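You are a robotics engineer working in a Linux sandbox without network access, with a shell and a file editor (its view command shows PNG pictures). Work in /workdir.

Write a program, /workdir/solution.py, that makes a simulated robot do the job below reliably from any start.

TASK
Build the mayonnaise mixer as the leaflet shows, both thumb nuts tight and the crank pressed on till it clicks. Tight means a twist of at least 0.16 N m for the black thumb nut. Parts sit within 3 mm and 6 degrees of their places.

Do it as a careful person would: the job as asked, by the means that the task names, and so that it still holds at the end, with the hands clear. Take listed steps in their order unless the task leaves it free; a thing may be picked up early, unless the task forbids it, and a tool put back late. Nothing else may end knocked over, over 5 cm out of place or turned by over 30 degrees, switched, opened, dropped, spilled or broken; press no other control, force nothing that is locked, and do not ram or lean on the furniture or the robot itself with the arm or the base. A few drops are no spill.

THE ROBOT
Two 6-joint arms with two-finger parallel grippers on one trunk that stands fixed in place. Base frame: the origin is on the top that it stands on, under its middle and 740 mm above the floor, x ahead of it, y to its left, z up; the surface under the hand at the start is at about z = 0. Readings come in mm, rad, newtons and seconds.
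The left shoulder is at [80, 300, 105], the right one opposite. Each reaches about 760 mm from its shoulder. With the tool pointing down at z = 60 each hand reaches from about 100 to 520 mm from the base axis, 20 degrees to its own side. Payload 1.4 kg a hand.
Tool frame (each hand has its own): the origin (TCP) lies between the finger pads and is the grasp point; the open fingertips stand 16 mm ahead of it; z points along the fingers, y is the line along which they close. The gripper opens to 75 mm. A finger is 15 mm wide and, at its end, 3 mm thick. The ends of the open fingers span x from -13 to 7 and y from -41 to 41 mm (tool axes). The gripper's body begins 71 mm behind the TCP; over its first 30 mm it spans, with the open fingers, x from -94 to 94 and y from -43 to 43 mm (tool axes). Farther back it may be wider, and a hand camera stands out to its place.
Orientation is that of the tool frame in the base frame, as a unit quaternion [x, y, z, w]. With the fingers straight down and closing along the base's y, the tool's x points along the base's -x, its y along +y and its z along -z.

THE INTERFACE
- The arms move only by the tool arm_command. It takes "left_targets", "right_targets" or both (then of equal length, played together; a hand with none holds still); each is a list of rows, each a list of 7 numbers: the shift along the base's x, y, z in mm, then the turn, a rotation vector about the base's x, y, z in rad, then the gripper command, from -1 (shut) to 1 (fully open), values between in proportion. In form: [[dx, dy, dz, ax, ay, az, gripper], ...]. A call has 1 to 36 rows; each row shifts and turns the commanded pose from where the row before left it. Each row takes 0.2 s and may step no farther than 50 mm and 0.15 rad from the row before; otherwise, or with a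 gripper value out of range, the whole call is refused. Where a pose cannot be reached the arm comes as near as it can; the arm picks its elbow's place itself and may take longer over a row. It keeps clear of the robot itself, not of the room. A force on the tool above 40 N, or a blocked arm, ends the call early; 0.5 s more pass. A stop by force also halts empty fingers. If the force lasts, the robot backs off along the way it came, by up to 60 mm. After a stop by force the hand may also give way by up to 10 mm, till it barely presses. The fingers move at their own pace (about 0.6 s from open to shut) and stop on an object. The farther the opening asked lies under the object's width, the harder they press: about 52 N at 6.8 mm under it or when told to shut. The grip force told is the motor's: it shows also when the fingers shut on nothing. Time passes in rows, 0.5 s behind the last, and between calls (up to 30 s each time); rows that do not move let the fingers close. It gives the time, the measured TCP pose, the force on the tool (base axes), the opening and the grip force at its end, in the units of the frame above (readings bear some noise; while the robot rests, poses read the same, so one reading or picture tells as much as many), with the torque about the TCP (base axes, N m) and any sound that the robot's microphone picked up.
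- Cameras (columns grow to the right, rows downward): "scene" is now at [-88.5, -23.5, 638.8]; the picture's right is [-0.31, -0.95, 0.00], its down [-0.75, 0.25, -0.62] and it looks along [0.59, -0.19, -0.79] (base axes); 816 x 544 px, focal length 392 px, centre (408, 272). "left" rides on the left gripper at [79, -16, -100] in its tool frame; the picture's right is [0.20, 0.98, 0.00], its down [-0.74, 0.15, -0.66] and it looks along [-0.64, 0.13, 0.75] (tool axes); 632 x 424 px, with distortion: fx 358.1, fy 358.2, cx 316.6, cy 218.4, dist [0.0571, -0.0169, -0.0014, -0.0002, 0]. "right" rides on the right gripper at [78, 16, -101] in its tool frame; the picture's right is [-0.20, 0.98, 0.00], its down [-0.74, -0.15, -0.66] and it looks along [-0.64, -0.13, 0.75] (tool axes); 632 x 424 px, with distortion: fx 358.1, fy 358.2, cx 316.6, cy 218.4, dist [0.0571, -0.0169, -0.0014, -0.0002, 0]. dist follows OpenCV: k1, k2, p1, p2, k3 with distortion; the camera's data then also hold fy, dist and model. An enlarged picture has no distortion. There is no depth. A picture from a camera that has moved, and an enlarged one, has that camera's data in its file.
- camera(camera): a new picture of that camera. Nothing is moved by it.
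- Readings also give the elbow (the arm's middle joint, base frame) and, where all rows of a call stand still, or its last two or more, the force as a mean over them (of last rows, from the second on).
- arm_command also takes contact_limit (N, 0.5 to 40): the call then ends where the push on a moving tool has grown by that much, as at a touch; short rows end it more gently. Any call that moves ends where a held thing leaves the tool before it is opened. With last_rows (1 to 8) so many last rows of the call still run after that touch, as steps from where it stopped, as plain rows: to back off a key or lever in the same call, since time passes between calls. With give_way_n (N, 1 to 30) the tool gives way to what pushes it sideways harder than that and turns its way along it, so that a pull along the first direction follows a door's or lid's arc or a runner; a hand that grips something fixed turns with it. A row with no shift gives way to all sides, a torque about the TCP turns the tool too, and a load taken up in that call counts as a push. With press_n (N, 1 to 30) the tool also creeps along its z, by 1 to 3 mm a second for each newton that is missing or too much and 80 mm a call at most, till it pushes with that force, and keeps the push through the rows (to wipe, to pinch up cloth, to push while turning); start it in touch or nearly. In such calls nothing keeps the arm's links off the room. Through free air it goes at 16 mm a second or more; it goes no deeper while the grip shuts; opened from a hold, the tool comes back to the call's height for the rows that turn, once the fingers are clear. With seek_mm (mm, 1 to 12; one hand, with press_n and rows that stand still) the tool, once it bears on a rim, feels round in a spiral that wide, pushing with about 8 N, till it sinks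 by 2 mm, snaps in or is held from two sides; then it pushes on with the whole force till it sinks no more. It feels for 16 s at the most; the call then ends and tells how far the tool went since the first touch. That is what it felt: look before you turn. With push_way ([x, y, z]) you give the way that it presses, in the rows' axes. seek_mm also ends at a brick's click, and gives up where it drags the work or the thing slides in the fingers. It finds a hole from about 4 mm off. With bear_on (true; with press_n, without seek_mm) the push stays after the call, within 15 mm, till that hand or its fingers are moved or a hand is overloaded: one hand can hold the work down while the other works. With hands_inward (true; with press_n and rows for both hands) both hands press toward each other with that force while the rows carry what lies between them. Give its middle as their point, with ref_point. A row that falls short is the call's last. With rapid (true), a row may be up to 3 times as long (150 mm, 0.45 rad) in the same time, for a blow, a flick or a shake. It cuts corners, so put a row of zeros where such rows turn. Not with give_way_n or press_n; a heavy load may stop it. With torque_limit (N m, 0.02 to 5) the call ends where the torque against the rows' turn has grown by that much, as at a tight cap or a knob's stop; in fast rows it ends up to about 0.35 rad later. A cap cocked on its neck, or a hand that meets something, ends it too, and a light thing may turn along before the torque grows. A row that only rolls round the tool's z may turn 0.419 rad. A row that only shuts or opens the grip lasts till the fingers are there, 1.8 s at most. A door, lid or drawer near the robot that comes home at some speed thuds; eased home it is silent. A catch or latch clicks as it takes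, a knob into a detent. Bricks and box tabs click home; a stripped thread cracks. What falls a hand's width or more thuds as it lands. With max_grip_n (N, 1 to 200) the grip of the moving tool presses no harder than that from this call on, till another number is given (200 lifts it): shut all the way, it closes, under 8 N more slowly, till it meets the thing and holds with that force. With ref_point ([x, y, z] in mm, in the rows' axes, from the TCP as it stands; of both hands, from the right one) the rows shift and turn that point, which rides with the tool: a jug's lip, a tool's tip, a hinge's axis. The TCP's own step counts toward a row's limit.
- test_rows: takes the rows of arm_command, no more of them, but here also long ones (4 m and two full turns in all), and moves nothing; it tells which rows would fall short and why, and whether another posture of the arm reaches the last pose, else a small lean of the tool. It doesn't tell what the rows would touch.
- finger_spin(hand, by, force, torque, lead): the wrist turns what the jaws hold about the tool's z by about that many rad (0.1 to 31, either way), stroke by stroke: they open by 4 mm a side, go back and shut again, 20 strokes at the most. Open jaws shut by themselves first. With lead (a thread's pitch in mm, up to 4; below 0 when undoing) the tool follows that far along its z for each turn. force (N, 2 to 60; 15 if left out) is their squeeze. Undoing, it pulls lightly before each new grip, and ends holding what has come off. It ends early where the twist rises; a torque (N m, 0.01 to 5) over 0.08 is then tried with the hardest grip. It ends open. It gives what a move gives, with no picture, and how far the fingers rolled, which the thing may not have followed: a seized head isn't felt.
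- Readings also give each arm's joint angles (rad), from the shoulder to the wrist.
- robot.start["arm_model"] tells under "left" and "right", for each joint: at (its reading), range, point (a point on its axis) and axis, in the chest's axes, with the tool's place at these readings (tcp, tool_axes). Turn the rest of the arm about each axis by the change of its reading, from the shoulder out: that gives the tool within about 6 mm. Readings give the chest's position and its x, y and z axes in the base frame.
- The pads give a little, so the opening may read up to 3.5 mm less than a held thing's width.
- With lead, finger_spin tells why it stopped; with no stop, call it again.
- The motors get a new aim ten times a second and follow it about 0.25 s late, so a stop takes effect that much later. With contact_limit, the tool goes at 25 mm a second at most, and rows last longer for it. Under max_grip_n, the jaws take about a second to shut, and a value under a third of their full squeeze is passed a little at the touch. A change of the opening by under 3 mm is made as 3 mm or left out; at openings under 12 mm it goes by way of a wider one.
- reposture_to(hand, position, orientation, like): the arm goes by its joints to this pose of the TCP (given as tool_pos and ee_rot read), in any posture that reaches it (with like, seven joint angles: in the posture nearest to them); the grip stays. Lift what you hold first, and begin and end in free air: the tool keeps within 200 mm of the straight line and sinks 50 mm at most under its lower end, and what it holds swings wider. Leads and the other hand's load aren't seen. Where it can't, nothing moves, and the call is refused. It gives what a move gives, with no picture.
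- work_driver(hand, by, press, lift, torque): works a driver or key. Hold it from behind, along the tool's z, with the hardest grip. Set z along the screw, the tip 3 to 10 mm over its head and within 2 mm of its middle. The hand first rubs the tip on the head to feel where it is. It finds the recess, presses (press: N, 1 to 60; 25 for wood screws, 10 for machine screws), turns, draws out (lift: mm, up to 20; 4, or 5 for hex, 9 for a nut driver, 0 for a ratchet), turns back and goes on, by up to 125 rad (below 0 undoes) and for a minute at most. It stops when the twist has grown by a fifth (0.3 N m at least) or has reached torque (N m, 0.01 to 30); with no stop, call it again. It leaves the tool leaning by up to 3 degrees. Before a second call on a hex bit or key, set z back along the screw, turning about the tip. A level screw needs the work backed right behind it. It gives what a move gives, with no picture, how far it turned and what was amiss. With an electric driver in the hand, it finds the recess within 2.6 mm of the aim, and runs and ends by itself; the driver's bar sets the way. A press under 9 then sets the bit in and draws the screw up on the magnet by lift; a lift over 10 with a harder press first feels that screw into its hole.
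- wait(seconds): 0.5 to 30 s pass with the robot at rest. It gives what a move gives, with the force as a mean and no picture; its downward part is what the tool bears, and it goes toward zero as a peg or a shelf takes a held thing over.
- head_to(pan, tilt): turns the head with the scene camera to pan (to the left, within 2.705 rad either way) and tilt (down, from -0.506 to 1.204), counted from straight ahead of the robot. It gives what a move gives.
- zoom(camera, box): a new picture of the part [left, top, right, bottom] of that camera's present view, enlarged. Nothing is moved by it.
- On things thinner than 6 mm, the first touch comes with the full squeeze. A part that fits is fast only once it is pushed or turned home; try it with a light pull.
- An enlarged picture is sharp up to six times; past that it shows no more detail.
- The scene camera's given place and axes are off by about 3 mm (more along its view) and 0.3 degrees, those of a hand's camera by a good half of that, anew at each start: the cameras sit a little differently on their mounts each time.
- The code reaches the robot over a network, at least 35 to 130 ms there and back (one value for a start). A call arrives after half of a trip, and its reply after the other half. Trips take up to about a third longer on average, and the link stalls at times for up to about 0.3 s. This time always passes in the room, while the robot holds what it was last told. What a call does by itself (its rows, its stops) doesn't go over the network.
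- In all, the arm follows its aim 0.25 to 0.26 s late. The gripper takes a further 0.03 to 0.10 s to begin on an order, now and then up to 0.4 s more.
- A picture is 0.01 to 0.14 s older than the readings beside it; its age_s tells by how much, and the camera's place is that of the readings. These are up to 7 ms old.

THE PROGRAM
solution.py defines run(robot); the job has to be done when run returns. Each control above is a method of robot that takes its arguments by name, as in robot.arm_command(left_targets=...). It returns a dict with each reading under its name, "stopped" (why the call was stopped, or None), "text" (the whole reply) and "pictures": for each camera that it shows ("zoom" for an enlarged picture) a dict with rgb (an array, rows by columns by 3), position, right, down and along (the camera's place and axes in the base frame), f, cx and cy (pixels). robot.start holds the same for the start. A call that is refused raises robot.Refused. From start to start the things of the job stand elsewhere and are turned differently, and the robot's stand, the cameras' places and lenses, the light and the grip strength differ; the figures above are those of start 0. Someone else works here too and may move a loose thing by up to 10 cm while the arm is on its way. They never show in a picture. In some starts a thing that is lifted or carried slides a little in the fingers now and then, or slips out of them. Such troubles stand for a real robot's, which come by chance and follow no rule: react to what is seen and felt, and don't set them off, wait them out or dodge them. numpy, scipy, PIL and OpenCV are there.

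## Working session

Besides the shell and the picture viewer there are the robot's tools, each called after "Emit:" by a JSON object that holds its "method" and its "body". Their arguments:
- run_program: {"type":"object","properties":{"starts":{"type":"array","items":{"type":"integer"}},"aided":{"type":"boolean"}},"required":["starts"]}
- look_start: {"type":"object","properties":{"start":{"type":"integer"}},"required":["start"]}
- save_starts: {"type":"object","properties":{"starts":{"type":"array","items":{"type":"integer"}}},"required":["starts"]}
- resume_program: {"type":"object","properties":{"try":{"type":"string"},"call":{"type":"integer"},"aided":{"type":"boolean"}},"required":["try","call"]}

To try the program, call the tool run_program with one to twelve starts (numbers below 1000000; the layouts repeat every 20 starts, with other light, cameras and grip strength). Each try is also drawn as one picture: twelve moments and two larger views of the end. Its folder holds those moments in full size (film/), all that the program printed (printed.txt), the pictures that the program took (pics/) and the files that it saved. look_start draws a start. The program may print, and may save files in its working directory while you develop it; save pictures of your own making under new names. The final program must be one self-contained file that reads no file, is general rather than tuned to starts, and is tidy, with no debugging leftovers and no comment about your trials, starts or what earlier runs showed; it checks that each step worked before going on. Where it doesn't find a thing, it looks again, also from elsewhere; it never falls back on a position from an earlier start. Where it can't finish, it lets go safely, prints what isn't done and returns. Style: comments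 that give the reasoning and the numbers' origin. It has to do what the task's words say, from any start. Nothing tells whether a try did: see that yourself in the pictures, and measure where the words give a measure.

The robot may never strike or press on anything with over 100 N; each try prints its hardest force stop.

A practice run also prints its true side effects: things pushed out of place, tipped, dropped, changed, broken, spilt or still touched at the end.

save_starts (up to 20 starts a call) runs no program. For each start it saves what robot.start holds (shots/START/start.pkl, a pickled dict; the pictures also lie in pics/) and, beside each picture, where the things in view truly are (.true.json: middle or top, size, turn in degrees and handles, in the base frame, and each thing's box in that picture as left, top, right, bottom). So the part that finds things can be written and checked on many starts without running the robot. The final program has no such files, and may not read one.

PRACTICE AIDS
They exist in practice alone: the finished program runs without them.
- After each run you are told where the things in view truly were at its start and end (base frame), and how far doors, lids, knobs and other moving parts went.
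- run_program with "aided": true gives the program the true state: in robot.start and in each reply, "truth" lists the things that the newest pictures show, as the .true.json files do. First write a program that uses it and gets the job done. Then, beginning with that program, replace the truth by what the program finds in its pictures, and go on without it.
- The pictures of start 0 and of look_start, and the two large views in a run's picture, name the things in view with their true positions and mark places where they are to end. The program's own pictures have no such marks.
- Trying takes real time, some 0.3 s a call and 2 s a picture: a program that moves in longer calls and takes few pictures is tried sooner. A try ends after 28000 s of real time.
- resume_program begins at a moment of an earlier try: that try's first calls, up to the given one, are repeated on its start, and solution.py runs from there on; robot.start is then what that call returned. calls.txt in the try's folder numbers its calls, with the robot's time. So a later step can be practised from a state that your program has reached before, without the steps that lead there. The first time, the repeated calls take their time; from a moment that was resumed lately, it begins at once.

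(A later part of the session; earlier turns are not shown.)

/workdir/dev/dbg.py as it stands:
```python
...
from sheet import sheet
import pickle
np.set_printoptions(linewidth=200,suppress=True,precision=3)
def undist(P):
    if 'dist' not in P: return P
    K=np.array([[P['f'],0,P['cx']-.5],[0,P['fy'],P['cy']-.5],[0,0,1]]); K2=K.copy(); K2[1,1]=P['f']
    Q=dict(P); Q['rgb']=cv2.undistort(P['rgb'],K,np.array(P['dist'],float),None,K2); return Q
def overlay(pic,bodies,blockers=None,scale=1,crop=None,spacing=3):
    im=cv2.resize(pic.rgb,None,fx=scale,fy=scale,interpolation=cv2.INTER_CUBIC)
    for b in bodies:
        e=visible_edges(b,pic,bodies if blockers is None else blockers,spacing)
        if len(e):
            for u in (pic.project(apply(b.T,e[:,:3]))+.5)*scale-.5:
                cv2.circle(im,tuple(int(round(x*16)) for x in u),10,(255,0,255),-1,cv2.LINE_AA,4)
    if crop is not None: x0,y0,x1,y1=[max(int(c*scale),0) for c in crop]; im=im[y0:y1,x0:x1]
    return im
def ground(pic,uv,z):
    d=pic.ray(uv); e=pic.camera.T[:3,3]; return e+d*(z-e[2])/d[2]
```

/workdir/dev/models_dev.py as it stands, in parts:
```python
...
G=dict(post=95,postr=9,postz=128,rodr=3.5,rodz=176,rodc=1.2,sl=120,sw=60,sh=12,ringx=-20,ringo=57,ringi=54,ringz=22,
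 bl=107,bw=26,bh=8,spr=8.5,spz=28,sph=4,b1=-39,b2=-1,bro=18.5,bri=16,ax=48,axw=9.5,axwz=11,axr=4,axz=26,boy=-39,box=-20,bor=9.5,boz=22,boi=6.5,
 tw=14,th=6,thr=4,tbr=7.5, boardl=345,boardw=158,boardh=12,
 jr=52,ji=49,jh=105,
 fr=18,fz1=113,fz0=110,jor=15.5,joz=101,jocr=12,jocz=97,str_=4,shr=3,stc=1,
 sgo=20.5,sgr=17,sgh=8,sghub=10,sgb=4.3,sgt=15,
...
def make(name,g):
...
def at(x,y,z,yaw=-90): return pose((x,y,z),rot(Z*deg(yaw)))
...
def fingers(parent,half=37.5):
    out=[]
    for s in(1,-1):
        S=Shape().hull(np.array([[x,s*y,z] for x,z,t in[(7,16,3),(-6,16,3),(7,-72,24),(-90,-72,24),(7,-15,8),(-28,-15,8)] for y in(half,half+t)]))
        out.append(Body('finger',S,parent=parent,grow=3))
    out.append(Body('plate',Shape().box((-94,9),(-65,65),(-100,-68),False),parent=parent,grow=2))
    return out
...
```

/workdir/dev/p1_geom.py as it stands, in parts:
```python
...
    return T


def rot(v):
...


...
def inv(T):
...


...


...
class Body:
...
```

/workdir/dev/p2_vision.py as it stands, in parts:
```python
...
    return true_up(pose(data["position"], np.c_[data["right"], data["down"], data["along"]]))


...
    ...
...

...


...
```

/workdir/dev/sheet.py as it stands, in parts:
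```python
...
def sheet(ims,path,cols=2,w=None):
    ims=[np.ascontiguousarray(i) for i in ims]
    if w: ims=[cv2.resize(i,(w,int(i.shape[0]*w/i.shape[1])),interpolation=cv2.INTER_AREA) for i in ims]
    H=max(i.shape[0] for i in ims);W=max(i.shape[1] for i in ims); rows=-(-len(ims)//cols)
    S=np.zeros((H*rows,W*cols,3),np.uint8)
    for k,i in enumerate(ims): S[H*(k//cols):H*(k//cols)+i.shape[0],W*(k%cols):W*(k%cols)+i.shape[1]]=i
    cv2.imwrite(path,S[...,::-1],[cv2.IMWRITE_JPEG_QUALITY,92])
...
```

View /tmp/s.jpg

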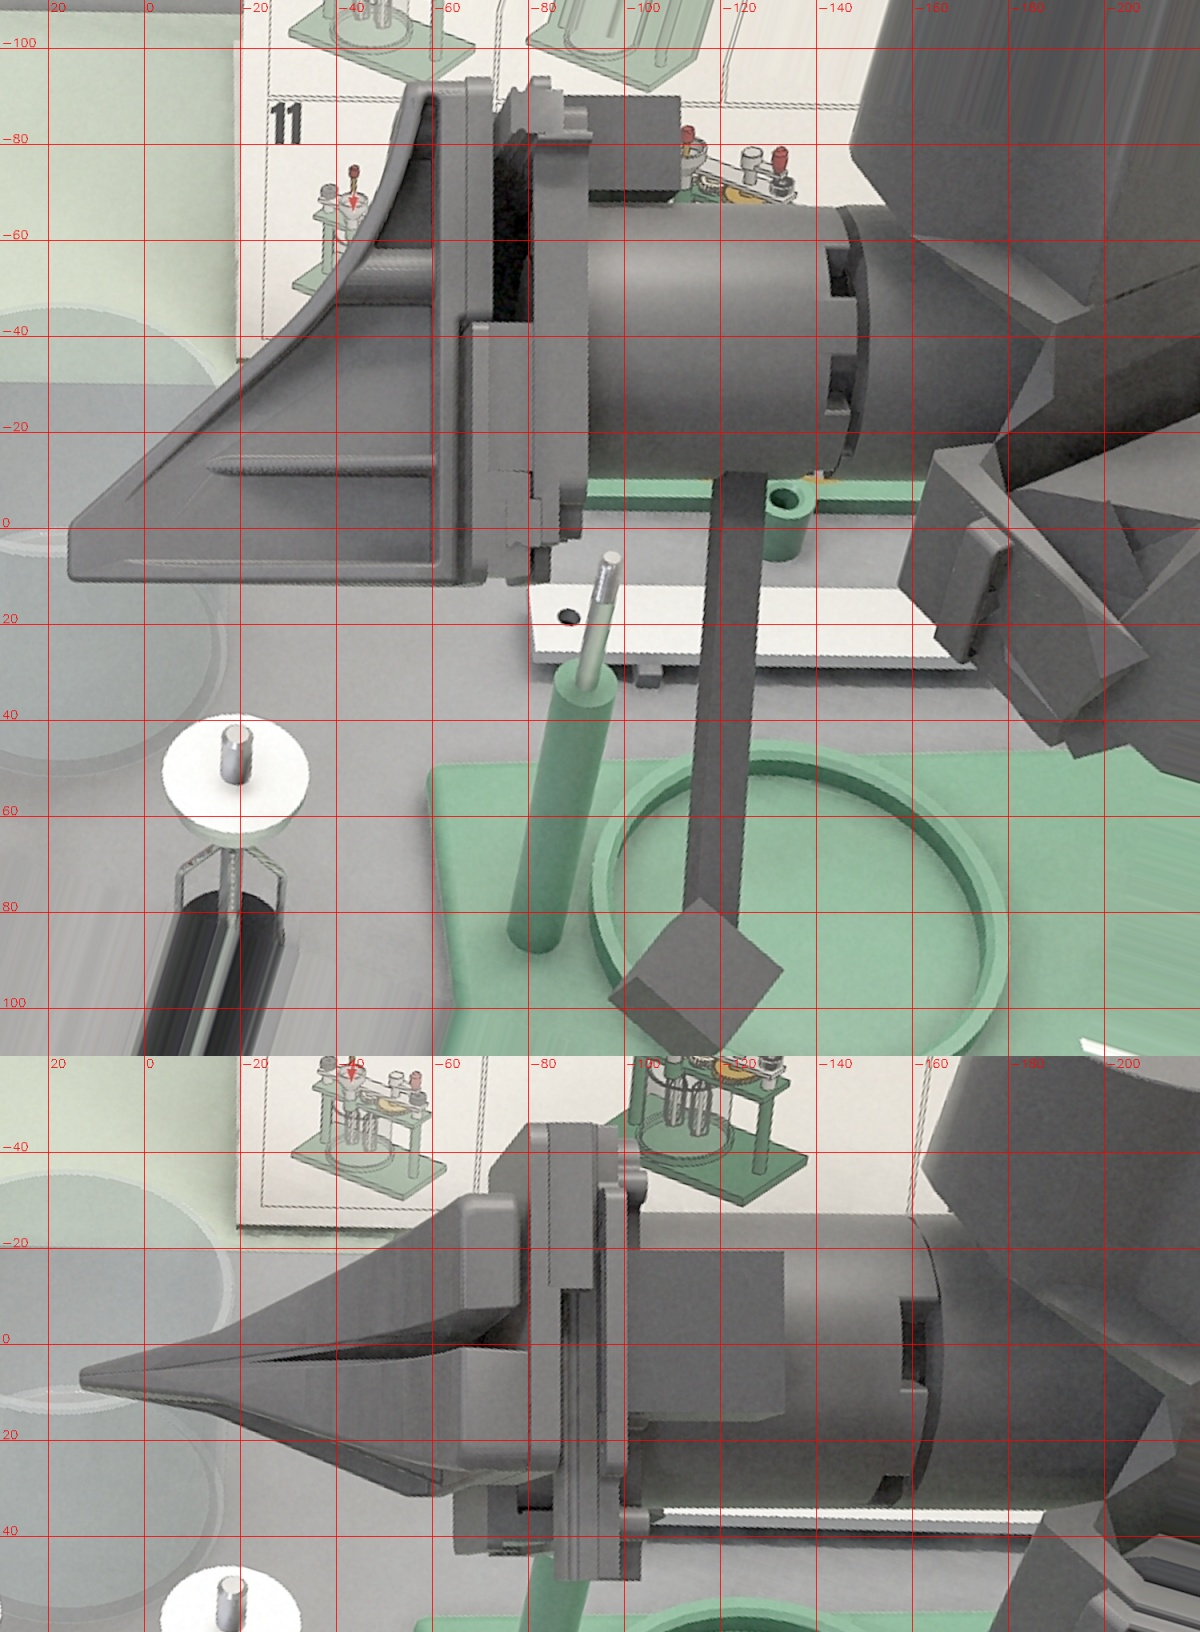

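```bash
cd /workdir/dev; cat > p3_kin.py <<'EOF'
from p2_vision import *  #DEV


# ------------------------------------------------------------------ the right arm's geometry
# Lengths from robot.start["arm_model"], turned back to the posture with all links square.

SHOULDER = np.array([60.0, -299.8, 105.1])
SHOULDER_OUT, UPPER_ARM, FOREARM, FOREARM_UP, WRIST = 20.0, 264.0, 245.0, 60.0, 74.0
TCP_IN_WRIST = np.array([44.0, 0.0, 166.3])     # tool axes: the fingers stand off the roll axis
LOWEST = np.array([-2.583, -1.536, 0.035, -1.536, 0.035, -2.059])
HIGHEST = np.array([3.019, 2.059, 3.054, 1.536, 3.107, 2.059])
TOOL_IN_ROLL = np.c_[-Z, Y, X]


def about(axis, angles):
    return rot(np.multiply.outer(angles, axis))


def links(q):
    """Frames of the upper arm, the forearm, the wrist and the tool, for one or many postures."""
    q = np.asarray(q, float)
    q1, q2, q3, q4, q5, q6 = np.moveaxis(q, -1, 0)
    waist = about(Z, q1)
    upper, fore, wrist = (waist @ about(Y, a) for a in (q2, q2 + q3 - np.pi / 2, q2 + q3 + q4 - np.pi / 2))
    tool = wrist @ about(Z, np.pi / 2 - q5) @ about(X, q6) @ TOOL_IN_ROLL
    shoulder = SHOULDER + waist @ (SHOULDER_OUT * X)
    elbow = shoulder + upper @ (UPPER_ARM * Z)
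    centre = elbow + fore @ [FOREARM, 0, FOREARM_UP] + wrist @ (WRIST * X)
    T = np.zeros((4,) + q.shape[:-1] + (4, 4))
    T[..., :3, :3] = upper, fore, wrist, tool
    T[..., :3, 3] = shoulder, elbow, centre, centre + tool @ TCP_IN_WRIST
    T[..., 3, 3] = 1
    return T


def forward(q):
    return links(q)[3]


def inverse(T):
    """The posture (elbow up) for one or many tool poses; NaN where the arm is too short."""
    R = T[..., :3, :3]
    centre = T[..., :3, 3] - R @ TCP_IN_WRIST - SHOULDER
    q1 = np.arctan2(centre[..., 1], centre[..., 0])
    M = about(Z, -q1) @ R @ TOOL_IN_ROLL.T
    pitch = np.arctan2(-M[..., 2, 0], M[..., 0, 0])
    q5 = np.pi / 2 - np.arcsin(M[..., 1, 0].clip(-1, 1))
    q6 = np.arctan2(-M[..., 1, 2], M[..., 1, 1])
    out = np.hypot(centre[..., 0], centre[..., 1]) - SHOULDER_OUT - WRIST * np.cos(pitch)
    up = centre[..., 2] + WRIST * np.sin(pitch)
    fore, span = np.hypot(FOREARM, FOREARM_UP), np.hypot(out, up)
    cos = (span ** 2 - UPPER_ARM ** 2 - fore ** 2) / (2 * UPPER_ARM * fore)
    bend = np.arccos(np.where(abs(cos) < 1, cos, np.nan))
    q2 = np.arctan2(out, up) - np.arctan2(fore * np.sin(bend), UPPER_ARM + fore * np.cos(bend))
    q3 = bend + np.arctan2(FOREARM_UP, FOREARM)
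    return np.stack([q1, q2, q3, pitch - q2 - q3 + np.pi / 2, q5, q6], -1)


def jacobian(q):
    """The tool's step (mm, rad) for each joint's rad."""
    T = forward(q)
    return np.array([step_to(T, other) for other in forward(q + 1e-5 * np.eye(6))]).T / 1e-5


def room_in_joints(q):
    """How far the tightest joint is from its end; below naught where there is no such posture."""
    return np.nan_to_num(np.minimum(q - LOWEST, HIGHEST - q).min(-1), nan=-1)
EOF
cat > /tmp/e.py <<'EOF'
import sys,time; sys.path.insert(0,'/workdir/dev')
from models_dev import *
from p3_kin import *
G.update(pickle.load(open('/tmp/G.pkl','rb'))); G.update(bro=19,bri=16.5,b1=-38,b2=0)
L=pickle.load(open('/workdir/runs/007_start4/log.pkl','rb'))
B=[Body(n,make(n,G),T) for n,T in [('strap',at(425,-245,20)),('bridge',at(510,-245,12)),('board',at(385,-254.2,0)),('small',at(200,-383,0,-141)),('large',at(364,-429,12,174)),('pin',at(500,-480,12)),('holder',at(500,-480,12)),('stand',at(311,-224,12,-87))]]
ims=[];prev=None
for k,p in enumerate(L[:-7]):
    r=p['read']; q=np.array(r['right_joint angles'])[[0,1,3,4,5,6]]; Tr=pose(r['right_tool_pos'],Rotation.from_quat(r['right_ee_rot']).as_matrix())
    if k==0: print(step_to(forward(q),Tr),inverse(Tr)-q); HE=inv(Tr)@camera_pose(p)
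    tool=Body('tool',T=camera_pose(p)@inv(HE)); c=Body('hc',T=HE,parent=tool); pic=Picture(undist(p),c); F=fingers(tool); T0=tool.T
    pic.shows=(lambda pic: lambda pts,border=14: Picture.shows(pic,pts,border))(pic)
    use=B[:-1] if k<8 else B
    if prev is None: tool.T=aim_camera(pic,tool,use,B+F,.11)[0]
    else: tool.T=forward(inverse(T0)+prev)
    s=fit([pic],use,{tool:loose(8,4),B[-1]:loose(1,0,0,.5) if k<12 else loose(0,0)},B+F,reach=8,expected={tool:T0})[1]
    prev=inverse(tool.T)-inverse(T0)
    print(p['tag'],((inverse(T0)-[-0.3739,-0.0293,1.7128,1.4207,0.6887,0.6351])*1000).round(0),(prev*1000).round(0),step_to(T0,tool.T)[:3].round(1),round(s[B[0]][0],2),round(s[B[1]][0],2))
    if k in(0,20): ims.append(overlay(pic,B,B+F))
sheet(ims,'/tmp/s.jpg')
rec=pickle.load(open('/workdir/runs/007_start4/rec.pkl','rb'))
A=[];b=[]
for tag,qs,q,_,F,Tq in rec:
    A.append(qs[-1]-q); b.append(jacobian(q).T@np.r_[np.array(F)/1000,Tq])
A=np.array(A);b=np.array(b)
for j in range(6): c=np.polyfit(A[:,j],b[:,j],1); print('kp',j,c,np.std(b[:,j]-np.polyval(c,A[:,j])))
EOF
python3 /tmp/e.py
```

```text
[-0.285 -0.232 -0.157  0.     0.    -0.001] [-0.001 -0.001  0.001  0.001 -0.    -0.001]
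ramp [ -2.  -9.  -1. -12.  23.  -2.] [ -8. -12.  11.   3.  18.  36.] [-2.1 -1.9 -1.5] 0.68 0.75
ramp [ 6. -4.  3. -0. 23.  9.] [ -7. -11.  10.   1.  18.  38.] [-1.7 -1.8 -1.4] 0.67 0.74
ramp [16.  4. 20. 11. 23. 23.] [ -6. -16.  15.  -3.  19.  40.] [-2.4 -1.5 -1.6] 0.69 0.74
ramp [24. 13. 23. 22. 27. 35.] [ -7. -14.  13.  -2.  18.  38.] [-2.  -1.8 -1.5] 0.69 0.74
ramp [25. 13. 23. 24. 30. 36.] [ -6. -14.  12.  -4.  18.  38.] [-1.6 -1.8 -1.5] 0.71 0.74
ramp [27. 14. 23. 24. 33. 38.] [ -7. -16.  12.  -4.  19.  38.] [-1.7 -2.  -1.2] 0.7 0.74
ramp [27. 14. 22. 23. 34. 37.] [ -6. -15.  12.  -3.  19.  38.] [-1.8 -1.8 -1.3] 0.7 0.74
ramp [27. 14. 21. 24. 34. 37.] [ -6. -15.  13.  -4.  19.  39.] [-1.9 -1.7 -1.7] 0.7 0.74
ramp [23. 13. 21. 21. 34. 36.] [ -3. -12.  11.   0.  18.  39.] [-2.  -0.7 -1.6] 0.69 0.74
ramp [22. 13. 20. 17. 34. 36.] [ -1. -17.  18.  -1.  19.  39.] [-3.5  0.2 -2.1] 0.71 0.74
ramp [20. 11. 22. 16. 34. 32.] [ -1. -13.  14.   2.  19.  40.] [-3.   0.1 -1.9] 0.7 0.74
ramp [12. 10. 21. 13. 25. 21.] [ -1. -15.  16.   4.  19.  40.] [-3.5  0.2 -1.9] 0.69 0.75
ramp [-1. 10. 17.  8. 11.  4.] [  0. -19.  23.  -2.  18.  43.] [-4.1  1.  -2.6] 0.7 0.74
ramp [ -9.  -0.  18. -14.  -3.  -5.] [ -5. -13.  18.   6.  15.  31.] [-3.9 -0.4 -2.4] 0.69 0.74
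ramp [-17.  -5.   5. -17. -17. -25.] [ -4. -16.  21.   3.  15.  34.] [-4.1  0.2 -2.5] 0.7 0.75
ramp [-17.  -5.   3. -17. -18. -25.] [ -2. -18.  21.  -1.  17.  39.] [-3.7  0.5 -2.3] 0.7 0.74
ramp [-13.  -4.   3. -15. -18. -25.] [ -8. -16.  19.   1.  16.  34.] [-3.4 -1.2 -2.1] 0.7 0.75
ramp [-12.  -3.   2. -12. -18. -18.] [ -9. -19.  23.  -4.  16.  34.] [-3.4 -1.5 -2.5] 0.7 0.75
ramp [ -4.  -2.   3.  -8. -12.  -7.] [ -7. -20.  21.  -6.  18.  38.] [-2.9 -1.2 -2. ] 0.69 0.75
ramp [ 6. -0.  2.  2.  3.  5.] [-11. -17.  19.  -1.  15.  29.] [-3.1 -2.2 -2. ] 0.71 0.74
ramp [11. 11.  6. 21. 12. 12.] [ -8. -21.  23.  -9.  17.  37.] [-3.1 -1.5 -2.4] 0.71 0.74
back1,2 [-17.  33. -21. -12. -24. -31.] [ -3. -10.   8.  -1.  19.  44.] [-1.  -1.1 -1.2] 0.7 0.74
back1,6 [-12.  15. -12. -25. -21. -15.] [ -6. -12.  12.  -1.  16.  38.] [-1.7 -1.5 -1.5] 0.71 0.75
back-1,2 [ 2. -5. 18. 34. 24.  4.] [ -0. -16.  15.   4.  20.  42.] [-3.7  0.5 -1.5] 0.7 0.74
back-1,6 [  8. -18.  30.  17.  22.  19.] [ -4. -20.  22.   3.  17.  34.] [-4.8  0.1 -2.2] 0.71 0.74
dither1 [ 3. -9. 19.  8. 14.  4.] [ -3. -29.  34. -10.  17.  38.] [-5.4  0.8 -3.2] 0.7 0.75
dither2 [-2.  4.  9.  0.  1. -1.] [ -7. -17.  20.  -1.  17.  38.] [-3.3 -1.1 -2.3] 0.69 0.74
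dither1 [-1.  3. 10. -4.  1. -2.] [ -8. -15.  17.   1.  17.  36.] [-3.1 -1.4 -1.9] 0.69 0.74
dither2 [-2.  2. 10. -5. -0. -2.] [ -7. -16.  18.   3.  16.  34.] [-3.6 -1.  -2. ] 0.7 0.75
kp 0 [-32.653   0.058] 0.28707715230905845
kp 1 [-23.641  -0.116] 0.42440474022010183
kp 2 [-38.347  -0.279] 0.4408877426981687
kp 3 [-9.443  0.064] 0.15887429551407212
kp 4 [-5.019  0.048] 0.13282343879676034
kp 5 [-3.009 -0.028] 0.05655887501241502
```

```bash
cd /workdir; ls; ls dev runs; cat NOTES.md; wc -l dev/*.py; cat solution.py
```

```text
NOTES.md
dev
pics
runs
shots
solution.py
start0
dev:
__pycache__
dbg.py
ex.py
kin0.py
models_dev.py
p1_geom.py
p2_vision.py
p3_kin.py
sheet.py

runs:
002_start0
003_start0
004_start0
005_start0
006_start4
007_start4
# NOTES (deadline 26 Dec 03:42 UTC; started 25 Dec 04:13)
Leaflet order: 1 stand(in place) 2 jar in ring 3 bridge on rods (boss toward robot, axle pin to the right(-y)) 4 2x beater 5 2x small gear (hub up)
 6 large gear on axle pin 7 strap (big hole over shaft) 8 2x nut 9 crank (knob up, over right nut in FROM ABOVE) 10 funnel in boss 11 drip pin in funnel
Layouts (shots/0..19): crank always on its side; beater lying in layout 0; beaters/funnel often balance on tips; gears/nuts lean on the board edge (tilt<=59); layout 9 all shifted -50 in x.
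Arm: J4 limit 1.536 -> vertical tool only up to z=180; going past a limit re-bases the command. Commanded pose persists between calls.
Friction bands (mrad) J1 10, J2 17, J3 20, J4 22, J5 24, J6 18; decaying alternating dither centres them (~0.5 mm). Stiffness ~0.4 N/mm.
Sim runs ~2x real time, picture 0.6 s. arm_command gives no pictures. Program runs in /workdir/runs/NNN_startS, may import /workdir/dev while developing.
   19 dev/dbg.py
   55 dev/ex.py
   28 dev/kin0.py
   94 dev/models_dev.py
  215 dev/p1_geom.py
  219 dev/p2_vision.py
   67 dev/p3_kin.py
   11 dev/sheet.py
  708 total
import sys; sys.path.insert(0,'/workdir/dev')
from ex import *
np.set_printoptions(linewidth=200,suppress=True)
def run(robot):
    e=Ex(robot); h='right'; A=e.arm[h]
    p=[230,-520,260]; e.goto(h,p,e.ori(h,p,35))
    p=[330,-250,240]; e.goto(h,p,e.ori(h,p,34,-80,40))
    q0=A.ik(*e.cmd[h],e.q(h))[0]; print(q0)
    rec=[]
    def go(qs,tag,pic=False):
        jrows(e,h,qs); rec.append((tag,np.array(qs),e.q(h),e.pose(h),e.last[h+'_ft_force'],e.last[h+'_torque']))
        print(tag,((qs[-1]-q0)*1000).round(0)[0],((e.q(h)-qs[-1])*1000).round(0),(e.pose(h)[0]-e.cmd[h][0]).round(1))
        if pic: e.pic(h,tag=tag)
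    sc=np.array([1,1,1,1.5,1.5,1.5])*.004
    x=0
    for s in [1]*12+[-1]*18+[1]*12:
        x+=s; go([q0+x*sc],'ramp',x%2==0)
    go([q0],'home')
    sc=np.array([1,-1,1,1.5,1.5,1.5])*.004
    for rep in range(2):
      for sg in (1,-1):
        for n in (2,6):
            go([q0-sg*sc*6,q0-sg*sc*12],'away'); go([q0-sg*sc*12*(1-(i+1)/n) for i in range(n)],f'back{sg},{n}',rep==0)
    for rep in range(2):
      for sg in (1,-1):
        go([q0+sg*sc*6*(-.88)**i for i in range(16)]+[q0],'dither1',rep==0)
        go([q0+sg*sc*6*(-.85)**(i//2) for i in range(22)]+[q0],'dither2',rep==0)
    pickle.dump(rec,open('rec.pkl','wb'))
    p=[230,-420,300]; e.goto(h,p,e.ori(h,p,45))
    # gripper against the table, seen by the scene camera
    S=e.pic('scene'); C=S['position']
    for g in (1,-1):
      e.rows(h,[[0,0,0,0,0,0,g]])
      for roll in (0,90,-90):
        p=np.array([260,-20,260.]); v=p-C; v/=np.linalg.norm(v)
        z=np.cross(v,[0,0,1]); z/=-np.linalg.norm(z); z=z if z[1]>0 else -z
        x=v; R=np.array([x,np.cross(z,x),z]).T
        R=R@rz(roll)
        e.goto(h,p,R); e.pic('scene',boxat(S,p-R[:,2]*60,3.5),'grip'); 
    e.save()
```

```bash
cd /workdir/dev; cat p1_geom.py p2_vision.py
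```

```text
import itertools

import cv2
import numpy as np
from scipy.ndimage import maximum_filter
from scipy.spatial import ConvexHull
from scipy.spatial.transform import Rotation


# ------------------------------------------------------------------ poses
# A pose is a 4 x 4 matrix; lengths are mm, angles rad.

X, Y, Z = np.eye(3)
deg = np.radians
norm = np.linalg.norm


def pose(p=(0, 0, 0), R=None):
    T = np.eye(4)
    T[:3, 3] = p
    if R is not None:
        T[:3, :3] = R
    return T


def rot(v):
    return Rotation.from_rotvec(v).as_matrix()


def rotvec(R):
    return Rotation.from_matrix(R[..., :3, :3]).as_rotvec()


def turn(v):
    return pose(R=rot(v))


def inv(T):
    return pose(-T[:3, :3].T @ T[:3, 3], T[:3, :3].T)


def true_up(T):
    """T with its axes made square again, so that rounding errors don't pile up."""
    U, _, Vt = np.linalg.svd(T[:3, :3])
    return pose(T[:3, 3], U @ Vt)


def apply(T, points):
    return np.asarray(points, float) @ T[:3, :3].T + T[:3, 3]


def unit(v):
    return v / (norm(v, axis=-1, keepdims=True) + 1e-12)


def angle(a, b):
    return np.arccos(np.clip(unit(a) @ unit(b), -1, 1))


def swing(a, b):
    """The shortest turn that takes direction a to b, as a rotation vector."""
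    axis = np.cross(a, b)
    if norm(axis) < 1e-9:
        axis = np.cross(a, X if abs(a[0]) < 0.9 else Y)
    return unit(axis) * angle(a, b)


def moved(T, step):
    """T shifted by step[:3] and turned about its own origin by step[3:] (outer axes)."""
    return pose(T[:3, 3] + step[:3], rot(step[3:]) @ T[:3, :3])


def step_to(A, B):
    """The step for which moved(A, step) is B."""
    return np.r_[B[:3, 3] - A[:3, 3], rotvec(B[:3, :3] @ A[:3, :3].T)]


# ------------------------------------------------------------------ shapes

class Shape:
    """A thing's form in its own frame, built of turned pieces and convex blocks.

    The one description gives the edges to look for in pictures, tells what hides what,
    and gives distances for keeping clear."""

    def __init__(self, pitch=1.5):
        self.pitch = pitch                      # mm between the points on an edge
        self.lines = np.zeros((0, 6))           # point and direction of sharp edges
        self.cones = np.zeros((0, 8))           # x, y, z0, z1, r0, r1, has an outline, opaque
        self.blocks = []                        # each: its planes (normal, offset)
        self.corners = np.zeros((0, 3))

    def line(self, a, b):
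        a, b = np.array(a, float), np.array(b, float)
        n = int(norm(b - a) / self.pitch + 0.613) or 1
        points = a + np.outer((np.arange(n) + 0.5) / n, b - a)
        self.lines = np.r_[self.lines, np.c_[points, np.tile(unit(b - a), (n, 1))]]
        return self

    def circle(self, r, z, at=(0, 0)):
        a = np.linspace(0, 2 * np.pi, int(2 * np.pi * r / self.pitch + 8.613), endpoint=False)
        c, s = np.cos(a), np.sin(a)
        self.lines = np.r_[self.lines, np.c_[at[0] + r * c, at[1] + r * s, z + 0 * a, -s, c, 0 * a]]
        return self

    def turned(self, profile, at=(0, 0), rims=None, outline=True, opaque=True):
        """A solid of revolution through (radius, height) pairs from the bottom up.
        rims: which of these pairs show as sharp circles (all, if left out)."""
        for (r0, z0), (r1, z1) in zip(profile, profile[1:]):
            if z1 > z0 + 0.01:
                self.cones = np.r_[self.cones, [[*at, z0, z1, r0, r1, outline, opaque]]]
        for i, (r, z) in enumerate(profile):
            if rims is None or i in rims:
                self.circle(r, z, at)
            self.corners = np.r_[self.corners, [[at[0] + r * np.cos(a), at[1] + r * np.sin(a), z]
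                                                for a in np.arange(12) * np.pi / 6]]
        return self

    def hull(self, points):
        planes = ConvexHull(points).equations
        self.blocks.append(planes[np.unique(planes.round(4), axis=0, return_index=True)[1]])
        self.corners = np.r_[self.corners, points]
        return self

    def box(self, xs, ys, zs, edges=True):
        points = np.array(list(itertools.product(xs, ys, zs)), float)
        for i, j in itertools.combinations(range(8), 2):
            if edges and i ^ j in (1, 2, 4):
                self.line(points[i], points[j])
        return self.hull(points)

    def edges(self, eye):
        """Sharp edges, and the outlines that the turned pieces have when seen from eye."""
        out = [self.lines]
        for x, y, z0, z1, r0, r1, outline, _ in self.cones:
            k = (r1 - r0) / (z1 - z0)
            cos = (r0 + k * (eye[2] - z0)) / (np.hypot(eye[0] - x, eye[1] - y) + 1e-9)
            n = int((z1 - z0) / self.pitch + 0.213)
            if outline and n and abs(cos) < 1:
                h = (np.arange(n) + 0.5) / n * (z1 - z0)
                for a in np.arctan2(eye[1] - y, eye[0] - x) + np.arccos(cos) * np.array([1, -1]):
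                    along = np.array([k * np.cos(a), k * np.sin(a), 1])
                    foot = [x + r0 * np.cos(a), y + r0 * np.sin(a), z0]
                    out.append(np.c_[foot + np.outer(h, along), np.tile(unit(along), (n, 1))])
        return np.concatenate(out)

    def ball(self):
        middle = (self.corners.min(0) + self.corners.max(0)) / 2
        return middle, norm(self.corners - middle, axis=1).max()

    def hides(self, points, eye, grow=-0.25):
        """Which points are hidden from eye. Shrunk a little, a solid leaves its own edges in view."""
        hidden = np.zeros(len(points), bool)
        middle, radius = self.ball()
        rays = eye - points
        t = np.clip(((middle - points) * rays).sum(1) / (rays * rays).sum(1), 0, 1)
        near = norm(points + t[:, None] * rays - middle, axis=1) < radius + grow + 1
        p, d = points[near], rays[near]
        hit = np.zeros(len(p), bool)
        x, y, z0, z1, r0, r1 = self.cones[self.cones[:, 7] > 0, :6].T
        if len(x) and len(p):
            px, py, pz = p[:, :1] - x, p[:, 1:2] - y, p[:, 2:]
            dx, dy, dz = d[:, :1], d[:, 1:2], d[:, 2:] + 1e-9
            ta, tb = (z0 - grow / 2 - pz) / dz, (z1 + grow / 2 - pz) / dz
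            t0, t1 = np.maximum(np.minimum(ta, tb), 0), np.minimum(np.maximum(ta, tb), 1)
            k = (r1 - r0) / (z1 - z0)
            r, dr = r0 + grow + k * (pz - z0), k * dz
            a, b, c = dx * dx + dy * dy - dr * dr, px * dx + py * dy - r * dr, px * px + py * py - r * r
            inside = [(a * t + 2 * b) * t + c < 0 for t in (t0, t1, np.clip(-b / (a + 1e-12), t0, t1))]
            hit |= ((t1 > t0) & np.any(inside, 0)).any(1)
        for planes in self.blocks if len(p) else []:
            gap, rate = p @ planes[:, :3].T + planes[:, 3] - grow, d @ planes[:, :3].T + 1e-12
            t = -gap / rate
            hit |= np.where(rate < 0, t, 0).max(1).clip(0) < np.where(rate > 0, t, 1).min(1).clip(None, 1)
        hidden[near] = hit
        return hidden

    def distance(self, points):
        """How far each point is from the solid (never more than the true distance)."""
        best = np.full(len(points), 1e9)
        x, y, z0, z1, r0, r1 = self.cones[:, :6].T
        if len(x):
            z = points[:, 2:]
            level = np.clip(z, z0, z1)
            k = (r1 - r0) / (z1 - z0)
            side = (np.hypot(points[:, :1] - x, points[:, 1:2] - y) - r0 - k * (level - z0)) / np.hypot(1, k)
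            end = np.maximum(z0 - z, z - z1)
            best = np.where((side > 0) & (end > 0), np.hypot(side, end), np.maximum(side, end)).min(1)
        for planes in self.blocks:
            best = np.minimum(best, (points @ planes[:, :3].T + planes[:, 3]).max(1))
        return best


class Body:
    """A frame, with or without a shape, that stands in the room or rides on a parent."""

    def __init__(self, name, shape=None, T=None, parent=None, grow=-0.25):
        self.name, self.shape, self.parent, self.grow = name, shape, parent, grow
        self.local = np.eye(4) if T is None else T

    @property
    def T(self):
        return self.local if self.parent is None else self.parent.T @ self.local

    @T.setter
    def T(self, T):
        self.local = true_up(T if self.parent is None else inv(self.parent.T) @ T)

    def attach(self, parent):
        T = self.T
        self.parent = parent
        self.T = T

    def rides_on(self, other):
        return self is other or (self.parent is not None and self.parent.rides_on(other))
from p1_geom import *  #DEV


# ------------------------------------------------------------------ pictures

WAYS = 8            # edge directions told apart in a search


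def camera_pose(data):
    return true_up(pose(data["position"], np.c_[data["right"], data["down"], data["along"]]))


class Picture:
    """An undistorted picture; camera is the Body whose pose it was taken from."""

    def __init__(self, data, camera):
        self.rgb, self.camera = data["rgb"], camera
        # Pixel centres lie at whole numbers here, half a pixel from the camera's count.
        self.f, self.centre = data["f"], np.array([data["cx"], data["cy"]]) - 0.5
        self.size = np.array(self.rgb.shape[1::-1])
        # On a log scale an edge counts the same in the light and in the shade.
        self.log = cv2.GaussianBlur(np.log(self.rgb.astype(np.float32) + 25), (0, 0), 0.8)
        self.maps = {}

    def project(self, points):
        p = apply(inv(self.camera.T), points)
        return self.centre + self.f * p[..., :2] / np.maximum(p[..., 2:], 1)

    def ray(self, pixel):
        return self.camera.T[:3, :3] @ np.r_[(np.asarray(pixel) - self.centre) / self.f, 1]

    def shows(self, points, border=3):
        uv = self.project(points)
        return ((uv > border) & (uv < self.size - 1 - border)).all(-1) & \
               (apply(inv(self.camera.T), points)[..., 2] > 20)

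    def pixel(self, point):
        """The width of a pixel at that point, in mm."""
        return apply(inv(self.camera.T), point)[..., 2] / self.f

    def normals(self, points, directions):
        along = unit(self.project(points + 0.05 * directions) - self.project(points))
        return np.c_[-along[:, 1], along[:, 0]]

    def sample(self, image, uv):
        flat = uv.reshape(len(uv), -1, 2).astype(np.float32)
        out = cv2.remap(image, flat, None, cv2.INTER_LINEAR, borderMode=cv2.BORDER_REPLICATE)
        return out.reshape(uv.shape[:-1] + image.shape[2:])

    def crossings(self, uv, normals, reach, keep=5):
        """The strongest edges that cross each normal within reach: offsets (px) and strengths (0..1)."""
        offsets = np.arange(-reach - 2, reach + 3)
        along = np.c_[normals[:, 1], -normals[:, 0]]
        grid = uv[:, None, None] + offsets[:, None, None] * normals[:, None, None] \
            + np.array([-1.5, 0, 1.5])[:, None] * along[:, None, None]
        strip = self.sample(self.log, grid)
        across = norm((strip[:, 2:] - strip[:, :-2]).mean(2), axis=-1) / 2
        askew = norm(strip[:, 1:-1, 2] - strip[:, 1:-1, 0], axis=-1) / 3
        before, here, after = across[:, :-2], across[:, 1:-1], across[:, 2:]
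        peak = (here > before) & (here >= after)
        shift = 0.5 * (before - after) / np.minimum(before - 2 * here + after, -1e-9)
        # Grain gives slopes of about 0.01 a pixel; an edge that runs askew is another edge.
        strength = peak * here ** 2 / (here ** 2 + 0.03 ** 2 + (2.5 * askew[:, 1:-1]) ** 2)
        best = np.argsort(-strength, axis=1)[:, :keep]
        return (np.take_along_axis(offsets[2:-2] + shift.clip(-1, 1), best, 1),
                np.take_along_axis(strength, best, 1))

    def edge_maps(self, shrink):
        """For each direction, how much an edge runs that way nearby. Clutter, which has edges of
        all directions, comes out as naught."""
        if shrink not in self.maps:
            small = cv2.resize(self.log, None, fx=1 / shrink, fy=1 / shrink, interpolation=cv2.INTER_AREA)
            gx, gy = (cv2.Scharr(small, -1, i, 1 - i) / 32 for i in (1, 0))
            xx, yy, xy = (gx * gx).sum(2), (gy * gy).sum(2), (gx * gy).sum(2)
            way = np.arctan2(2 * xy, xx - yy) / 2
            strength = (xx + yy) / (xx + yy + 0.04 ** 2)
            maps = np.array([cv2.GaussianBlur(cv2.dilate(strength * np.cos(way - k * np.pi / WAYS) ** 10,
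                                                         np.ones((2, 2))), (0, 0), 0.7) for k in range(WAYS)])
            self.maps[shrink] = maps - maps.mean(0)
        return self.maps[shrink]


def hidden(points, eye, blockers):
    out = np.zeros(len(points), bool)
    for other in blockers:
        back = inv(other.T)
        out[~out] = other.shape.hides(apply(back, points[~out]), apply(back, eye), other.grow)
    return out


def visible_edges(body, picture, blockers, spacing=3.0):
    """The points of the body's edges that this picture can show, some spacing pixels apart
    (in the body's frame), and their directions."""
    T, eye = body.T, picture.camera.T[:3, 3]
    edges = body.shape.edges(apply(inv(T), eye))
    points, directions = apply(T, edges[:, :3]), edges[:, 3:] @ T[:3, :3].T
    seen_length = norm(np.cross(directions, unit(points - eye)), axis=1)
    share = np.minimum(body.shape.pitch * seen_length / np.maximum(picture.pixel(points), 1e-3) / spacing, 1)
    keep = picture.shows(points) & (np.diff(np.floor(np.cumsum(share)), prepend=0) > 0)
    keep[keep] = ~hidden(points[keep], eye, [body] + [b for b in blockers if b is not body])
    return edges[keep]


class Match:
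    """The edges found round one body's edges in one picture."""

    def __init__(self, body, picture, blockers, reach):
        self.body, self.picture = body, picture
        self.edges = visible_edges(body, picture, blockers)
        if len(self.edges):
            points = apply(body.T, self.edges[:, :3])
            self.uv = picture.project(points)
            self.normals = picture.normals(points, self.edges[:, 3:] @ body.T[:3, :3].T)
            self.offsets, self.strengths = picture.crossings(self.uv, self.normals, reach)

    def misses(self, blur):
        """The points, how far (px) the likely edge lies from each, and how sure that is."""
        points = apply(self.body.T, self.edges[:, :3])
        miss = self.offsets - ((self.picture.project(points) - self.uv) * self.normals).sum(1)[:, None]
        weight = self.strengths * np.exp(-0.5 * (miss / blur) ** 2)
        total = weight.sum(1)
        return points, (weight * miss).sum(1) / (total + 1e-9), total / (total + 0.15)

    def gradient(self, points):
        """How far the points cross their normals in the picture for each mm of shift in the room."""
        C = self.picture.camera.T
        p = apply(inv(C), points)
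        g = np.c_[self.normals, -(self.normals * p[:, :2]).sum(1) / p[:, 2]] * (self.picture.f / p[:, 2:])
        return g @ C[:3, :3].T


def loose(shift, tilt, z=None, yaw=None):
    """A covariance for a pose: mm and degrees; z and yaw, about the room's upright, may differ."""
    return np.diag(np.r_[shift, shift, shift if z is None else z,
                         deg([tilt, tilt, tilt if yaw is None else yaw])] ** 2 + 1e-10)


def fit(pictures, bodies, free, blockers, reach=8, expected=None):
    """Move the free frames till the bodies' edges lie on those in the pictures.

    free maps each frame to the covariance of its pose about the expected one (by default, where
    it is now). reach is how many pixels off the edges may be at first; each round halves it.
    Returns the covariances left, and for each body the share of its edges that were found and
    their number."""
    frames = list(free)
    expected = {f: (expected or {}).get(f, f.local) for f in frames}
    prior = [np.linalg.inv(free[f]) for f in frames]
    blur = reach / 2
    while True:
        matches = [Match(b, p, blockers, int(2.5 * blur + 1.5)) for p in pictures for b in bodies]
        matches = [m for m in matches if len(m.edges)]
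        for width in (blur, blur * 0.85, blur * 0.7, blur * 0.6):
            H, g = np.zeros((6 * len(frames),) * 2), np.zeros(6 * len(frames))
            for i, f in enumerate(frames):
                at = slice(6 * i, 6 * i + 6)
                H[at, at] = prior[i]
                g[at] = prior[i] @ step_to(f.T, expected[f] if f.parent is None else f.parent.T @ expected[f])
            for m in matches:
                points, miss, sure = m.misses(width)
                slope = m.gradient(points)
                J = np.hstack([np.c_[slope, np.cross(points - f.T[:3, 3], slope)]
                               * (m.body.rides_on(f) - m.picture.camera.rides_on(f)) for f in frames])
                # Neighbouring points err alike, so each counts as if it were 1.5 px unsure, or more.
                weighted = J.T * (sure / max(1.5, 1.5 * width) ** 2)
                H += weighted @ J
                g += weighted @ miss
            step = np.linalg.solve(H, g)
            changes = [inv(f.T) @ moved(f.T, step[6 * i:6 * i + 6]) for i, f in enumerate(frames)]
            for f, change in zip(frames, changes):
                f.local = true_up(f.local @ change)
        if blur < 1.3:
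            break
        blur = max(blur / 2, 1.2)
    found = {b: np.concatenate([m.misses(0.8)[2] for m in matches if m.body is b] + [[]]) for b in bodies}
    cov = np.linalg.inv(H)
    return ({f: cov[6 * i:6 * i + 6, 6 * i:6 * i + 6] for i, f in enumerate(frames)},
            {b: (s.mean() if len(s) else 0.0, len(s)) for b, s in found.items()})


def slide(maps, uv, layers, reach):
    """The mean of maps[layer] at the points uv, for every shift of up to reach pixels."""
    total = np.zeros((2 * reach + 1,) * 2, np.float32)
    height, width = maps.shape[1:]
    for (u, v), k in zip(np.round(uv).astype(int) - reach, layers):
        u0, v0, u1, v1 = max(u, 0), max(v, 0), min(u + 2 * reach + 1, width), min(v + 2 * reach + 1, height)
        if u1 > u0 and v1 > v0:
            total[v0 - v:v1 - v, u0 - u:u1 - u] += maps[k, v0:v1, u0:u1]
    return total / max(len(uv), 1)


def way_of(normals):
    return np.round(np.arctan2(normals[:, 1], normals[:, 0]) * WAYS / np.pi).astype(int) % WAYS


def aim_camera(picture, frame, bodies, blockers, doubt, tries=3):
    """Poses of the frame that carries the camera, turned by up to doubt about the camera,
    at which the bodies' edges lie best on the picture's; the best first."""
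    start, eye = frame.T, picture.camera.T[:3, 3]
    edges = [(b.T, visible_edges(b, picture, blockers, 6)) for b in bodies]
    points = np.concatenate([apply(T, e[:, :3]) for T, e in edges])
    directions = np.concatenate([e[:, 3:] @ T[:3, :3].T for T, e in edges])
    every = len(points) // 300 + 1
    points, directions = points[::every], directions[::every]
    shrink, cell = 3, doubt / 1.5
    reach = int(picture.f * cell / shrink * 0.6) + 1
    C, found = picture.camera.T[:3, :3], []
    for turned in itertools.product((-cell, 0, cell), (-cell, 0, cell), np.arange(-doubt, doubt + 0.01, 0.025)):
        R = rot(C @ turned)
        seen = (points - eye) @ R + eye
        score = slide(picture.edge_maps(shrink), (picture.project(seen) + 0.5) / shrink,
                      way_of(picture.normals(seen, directions @ R)), reach)
        v, u = np.unravel_index(score.argmax(), score.shape)
        shift = (np.array([u, v]) - reach) * shrink / picture.f
        found.append((score.max(), R @ rot(C @ [shift[1], -shift[0], 0])))
    chosen = []
    for _, R in sorted(found, key=lambda item: -item[0]):
        if len(chosen) < tries and all(norm(rotvec(R @ other.T)) > 0.03 for other in chosen):
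            chosen.append(R)
    return [pose(eye - R @ eye, R) @ start for R in chosen]
```

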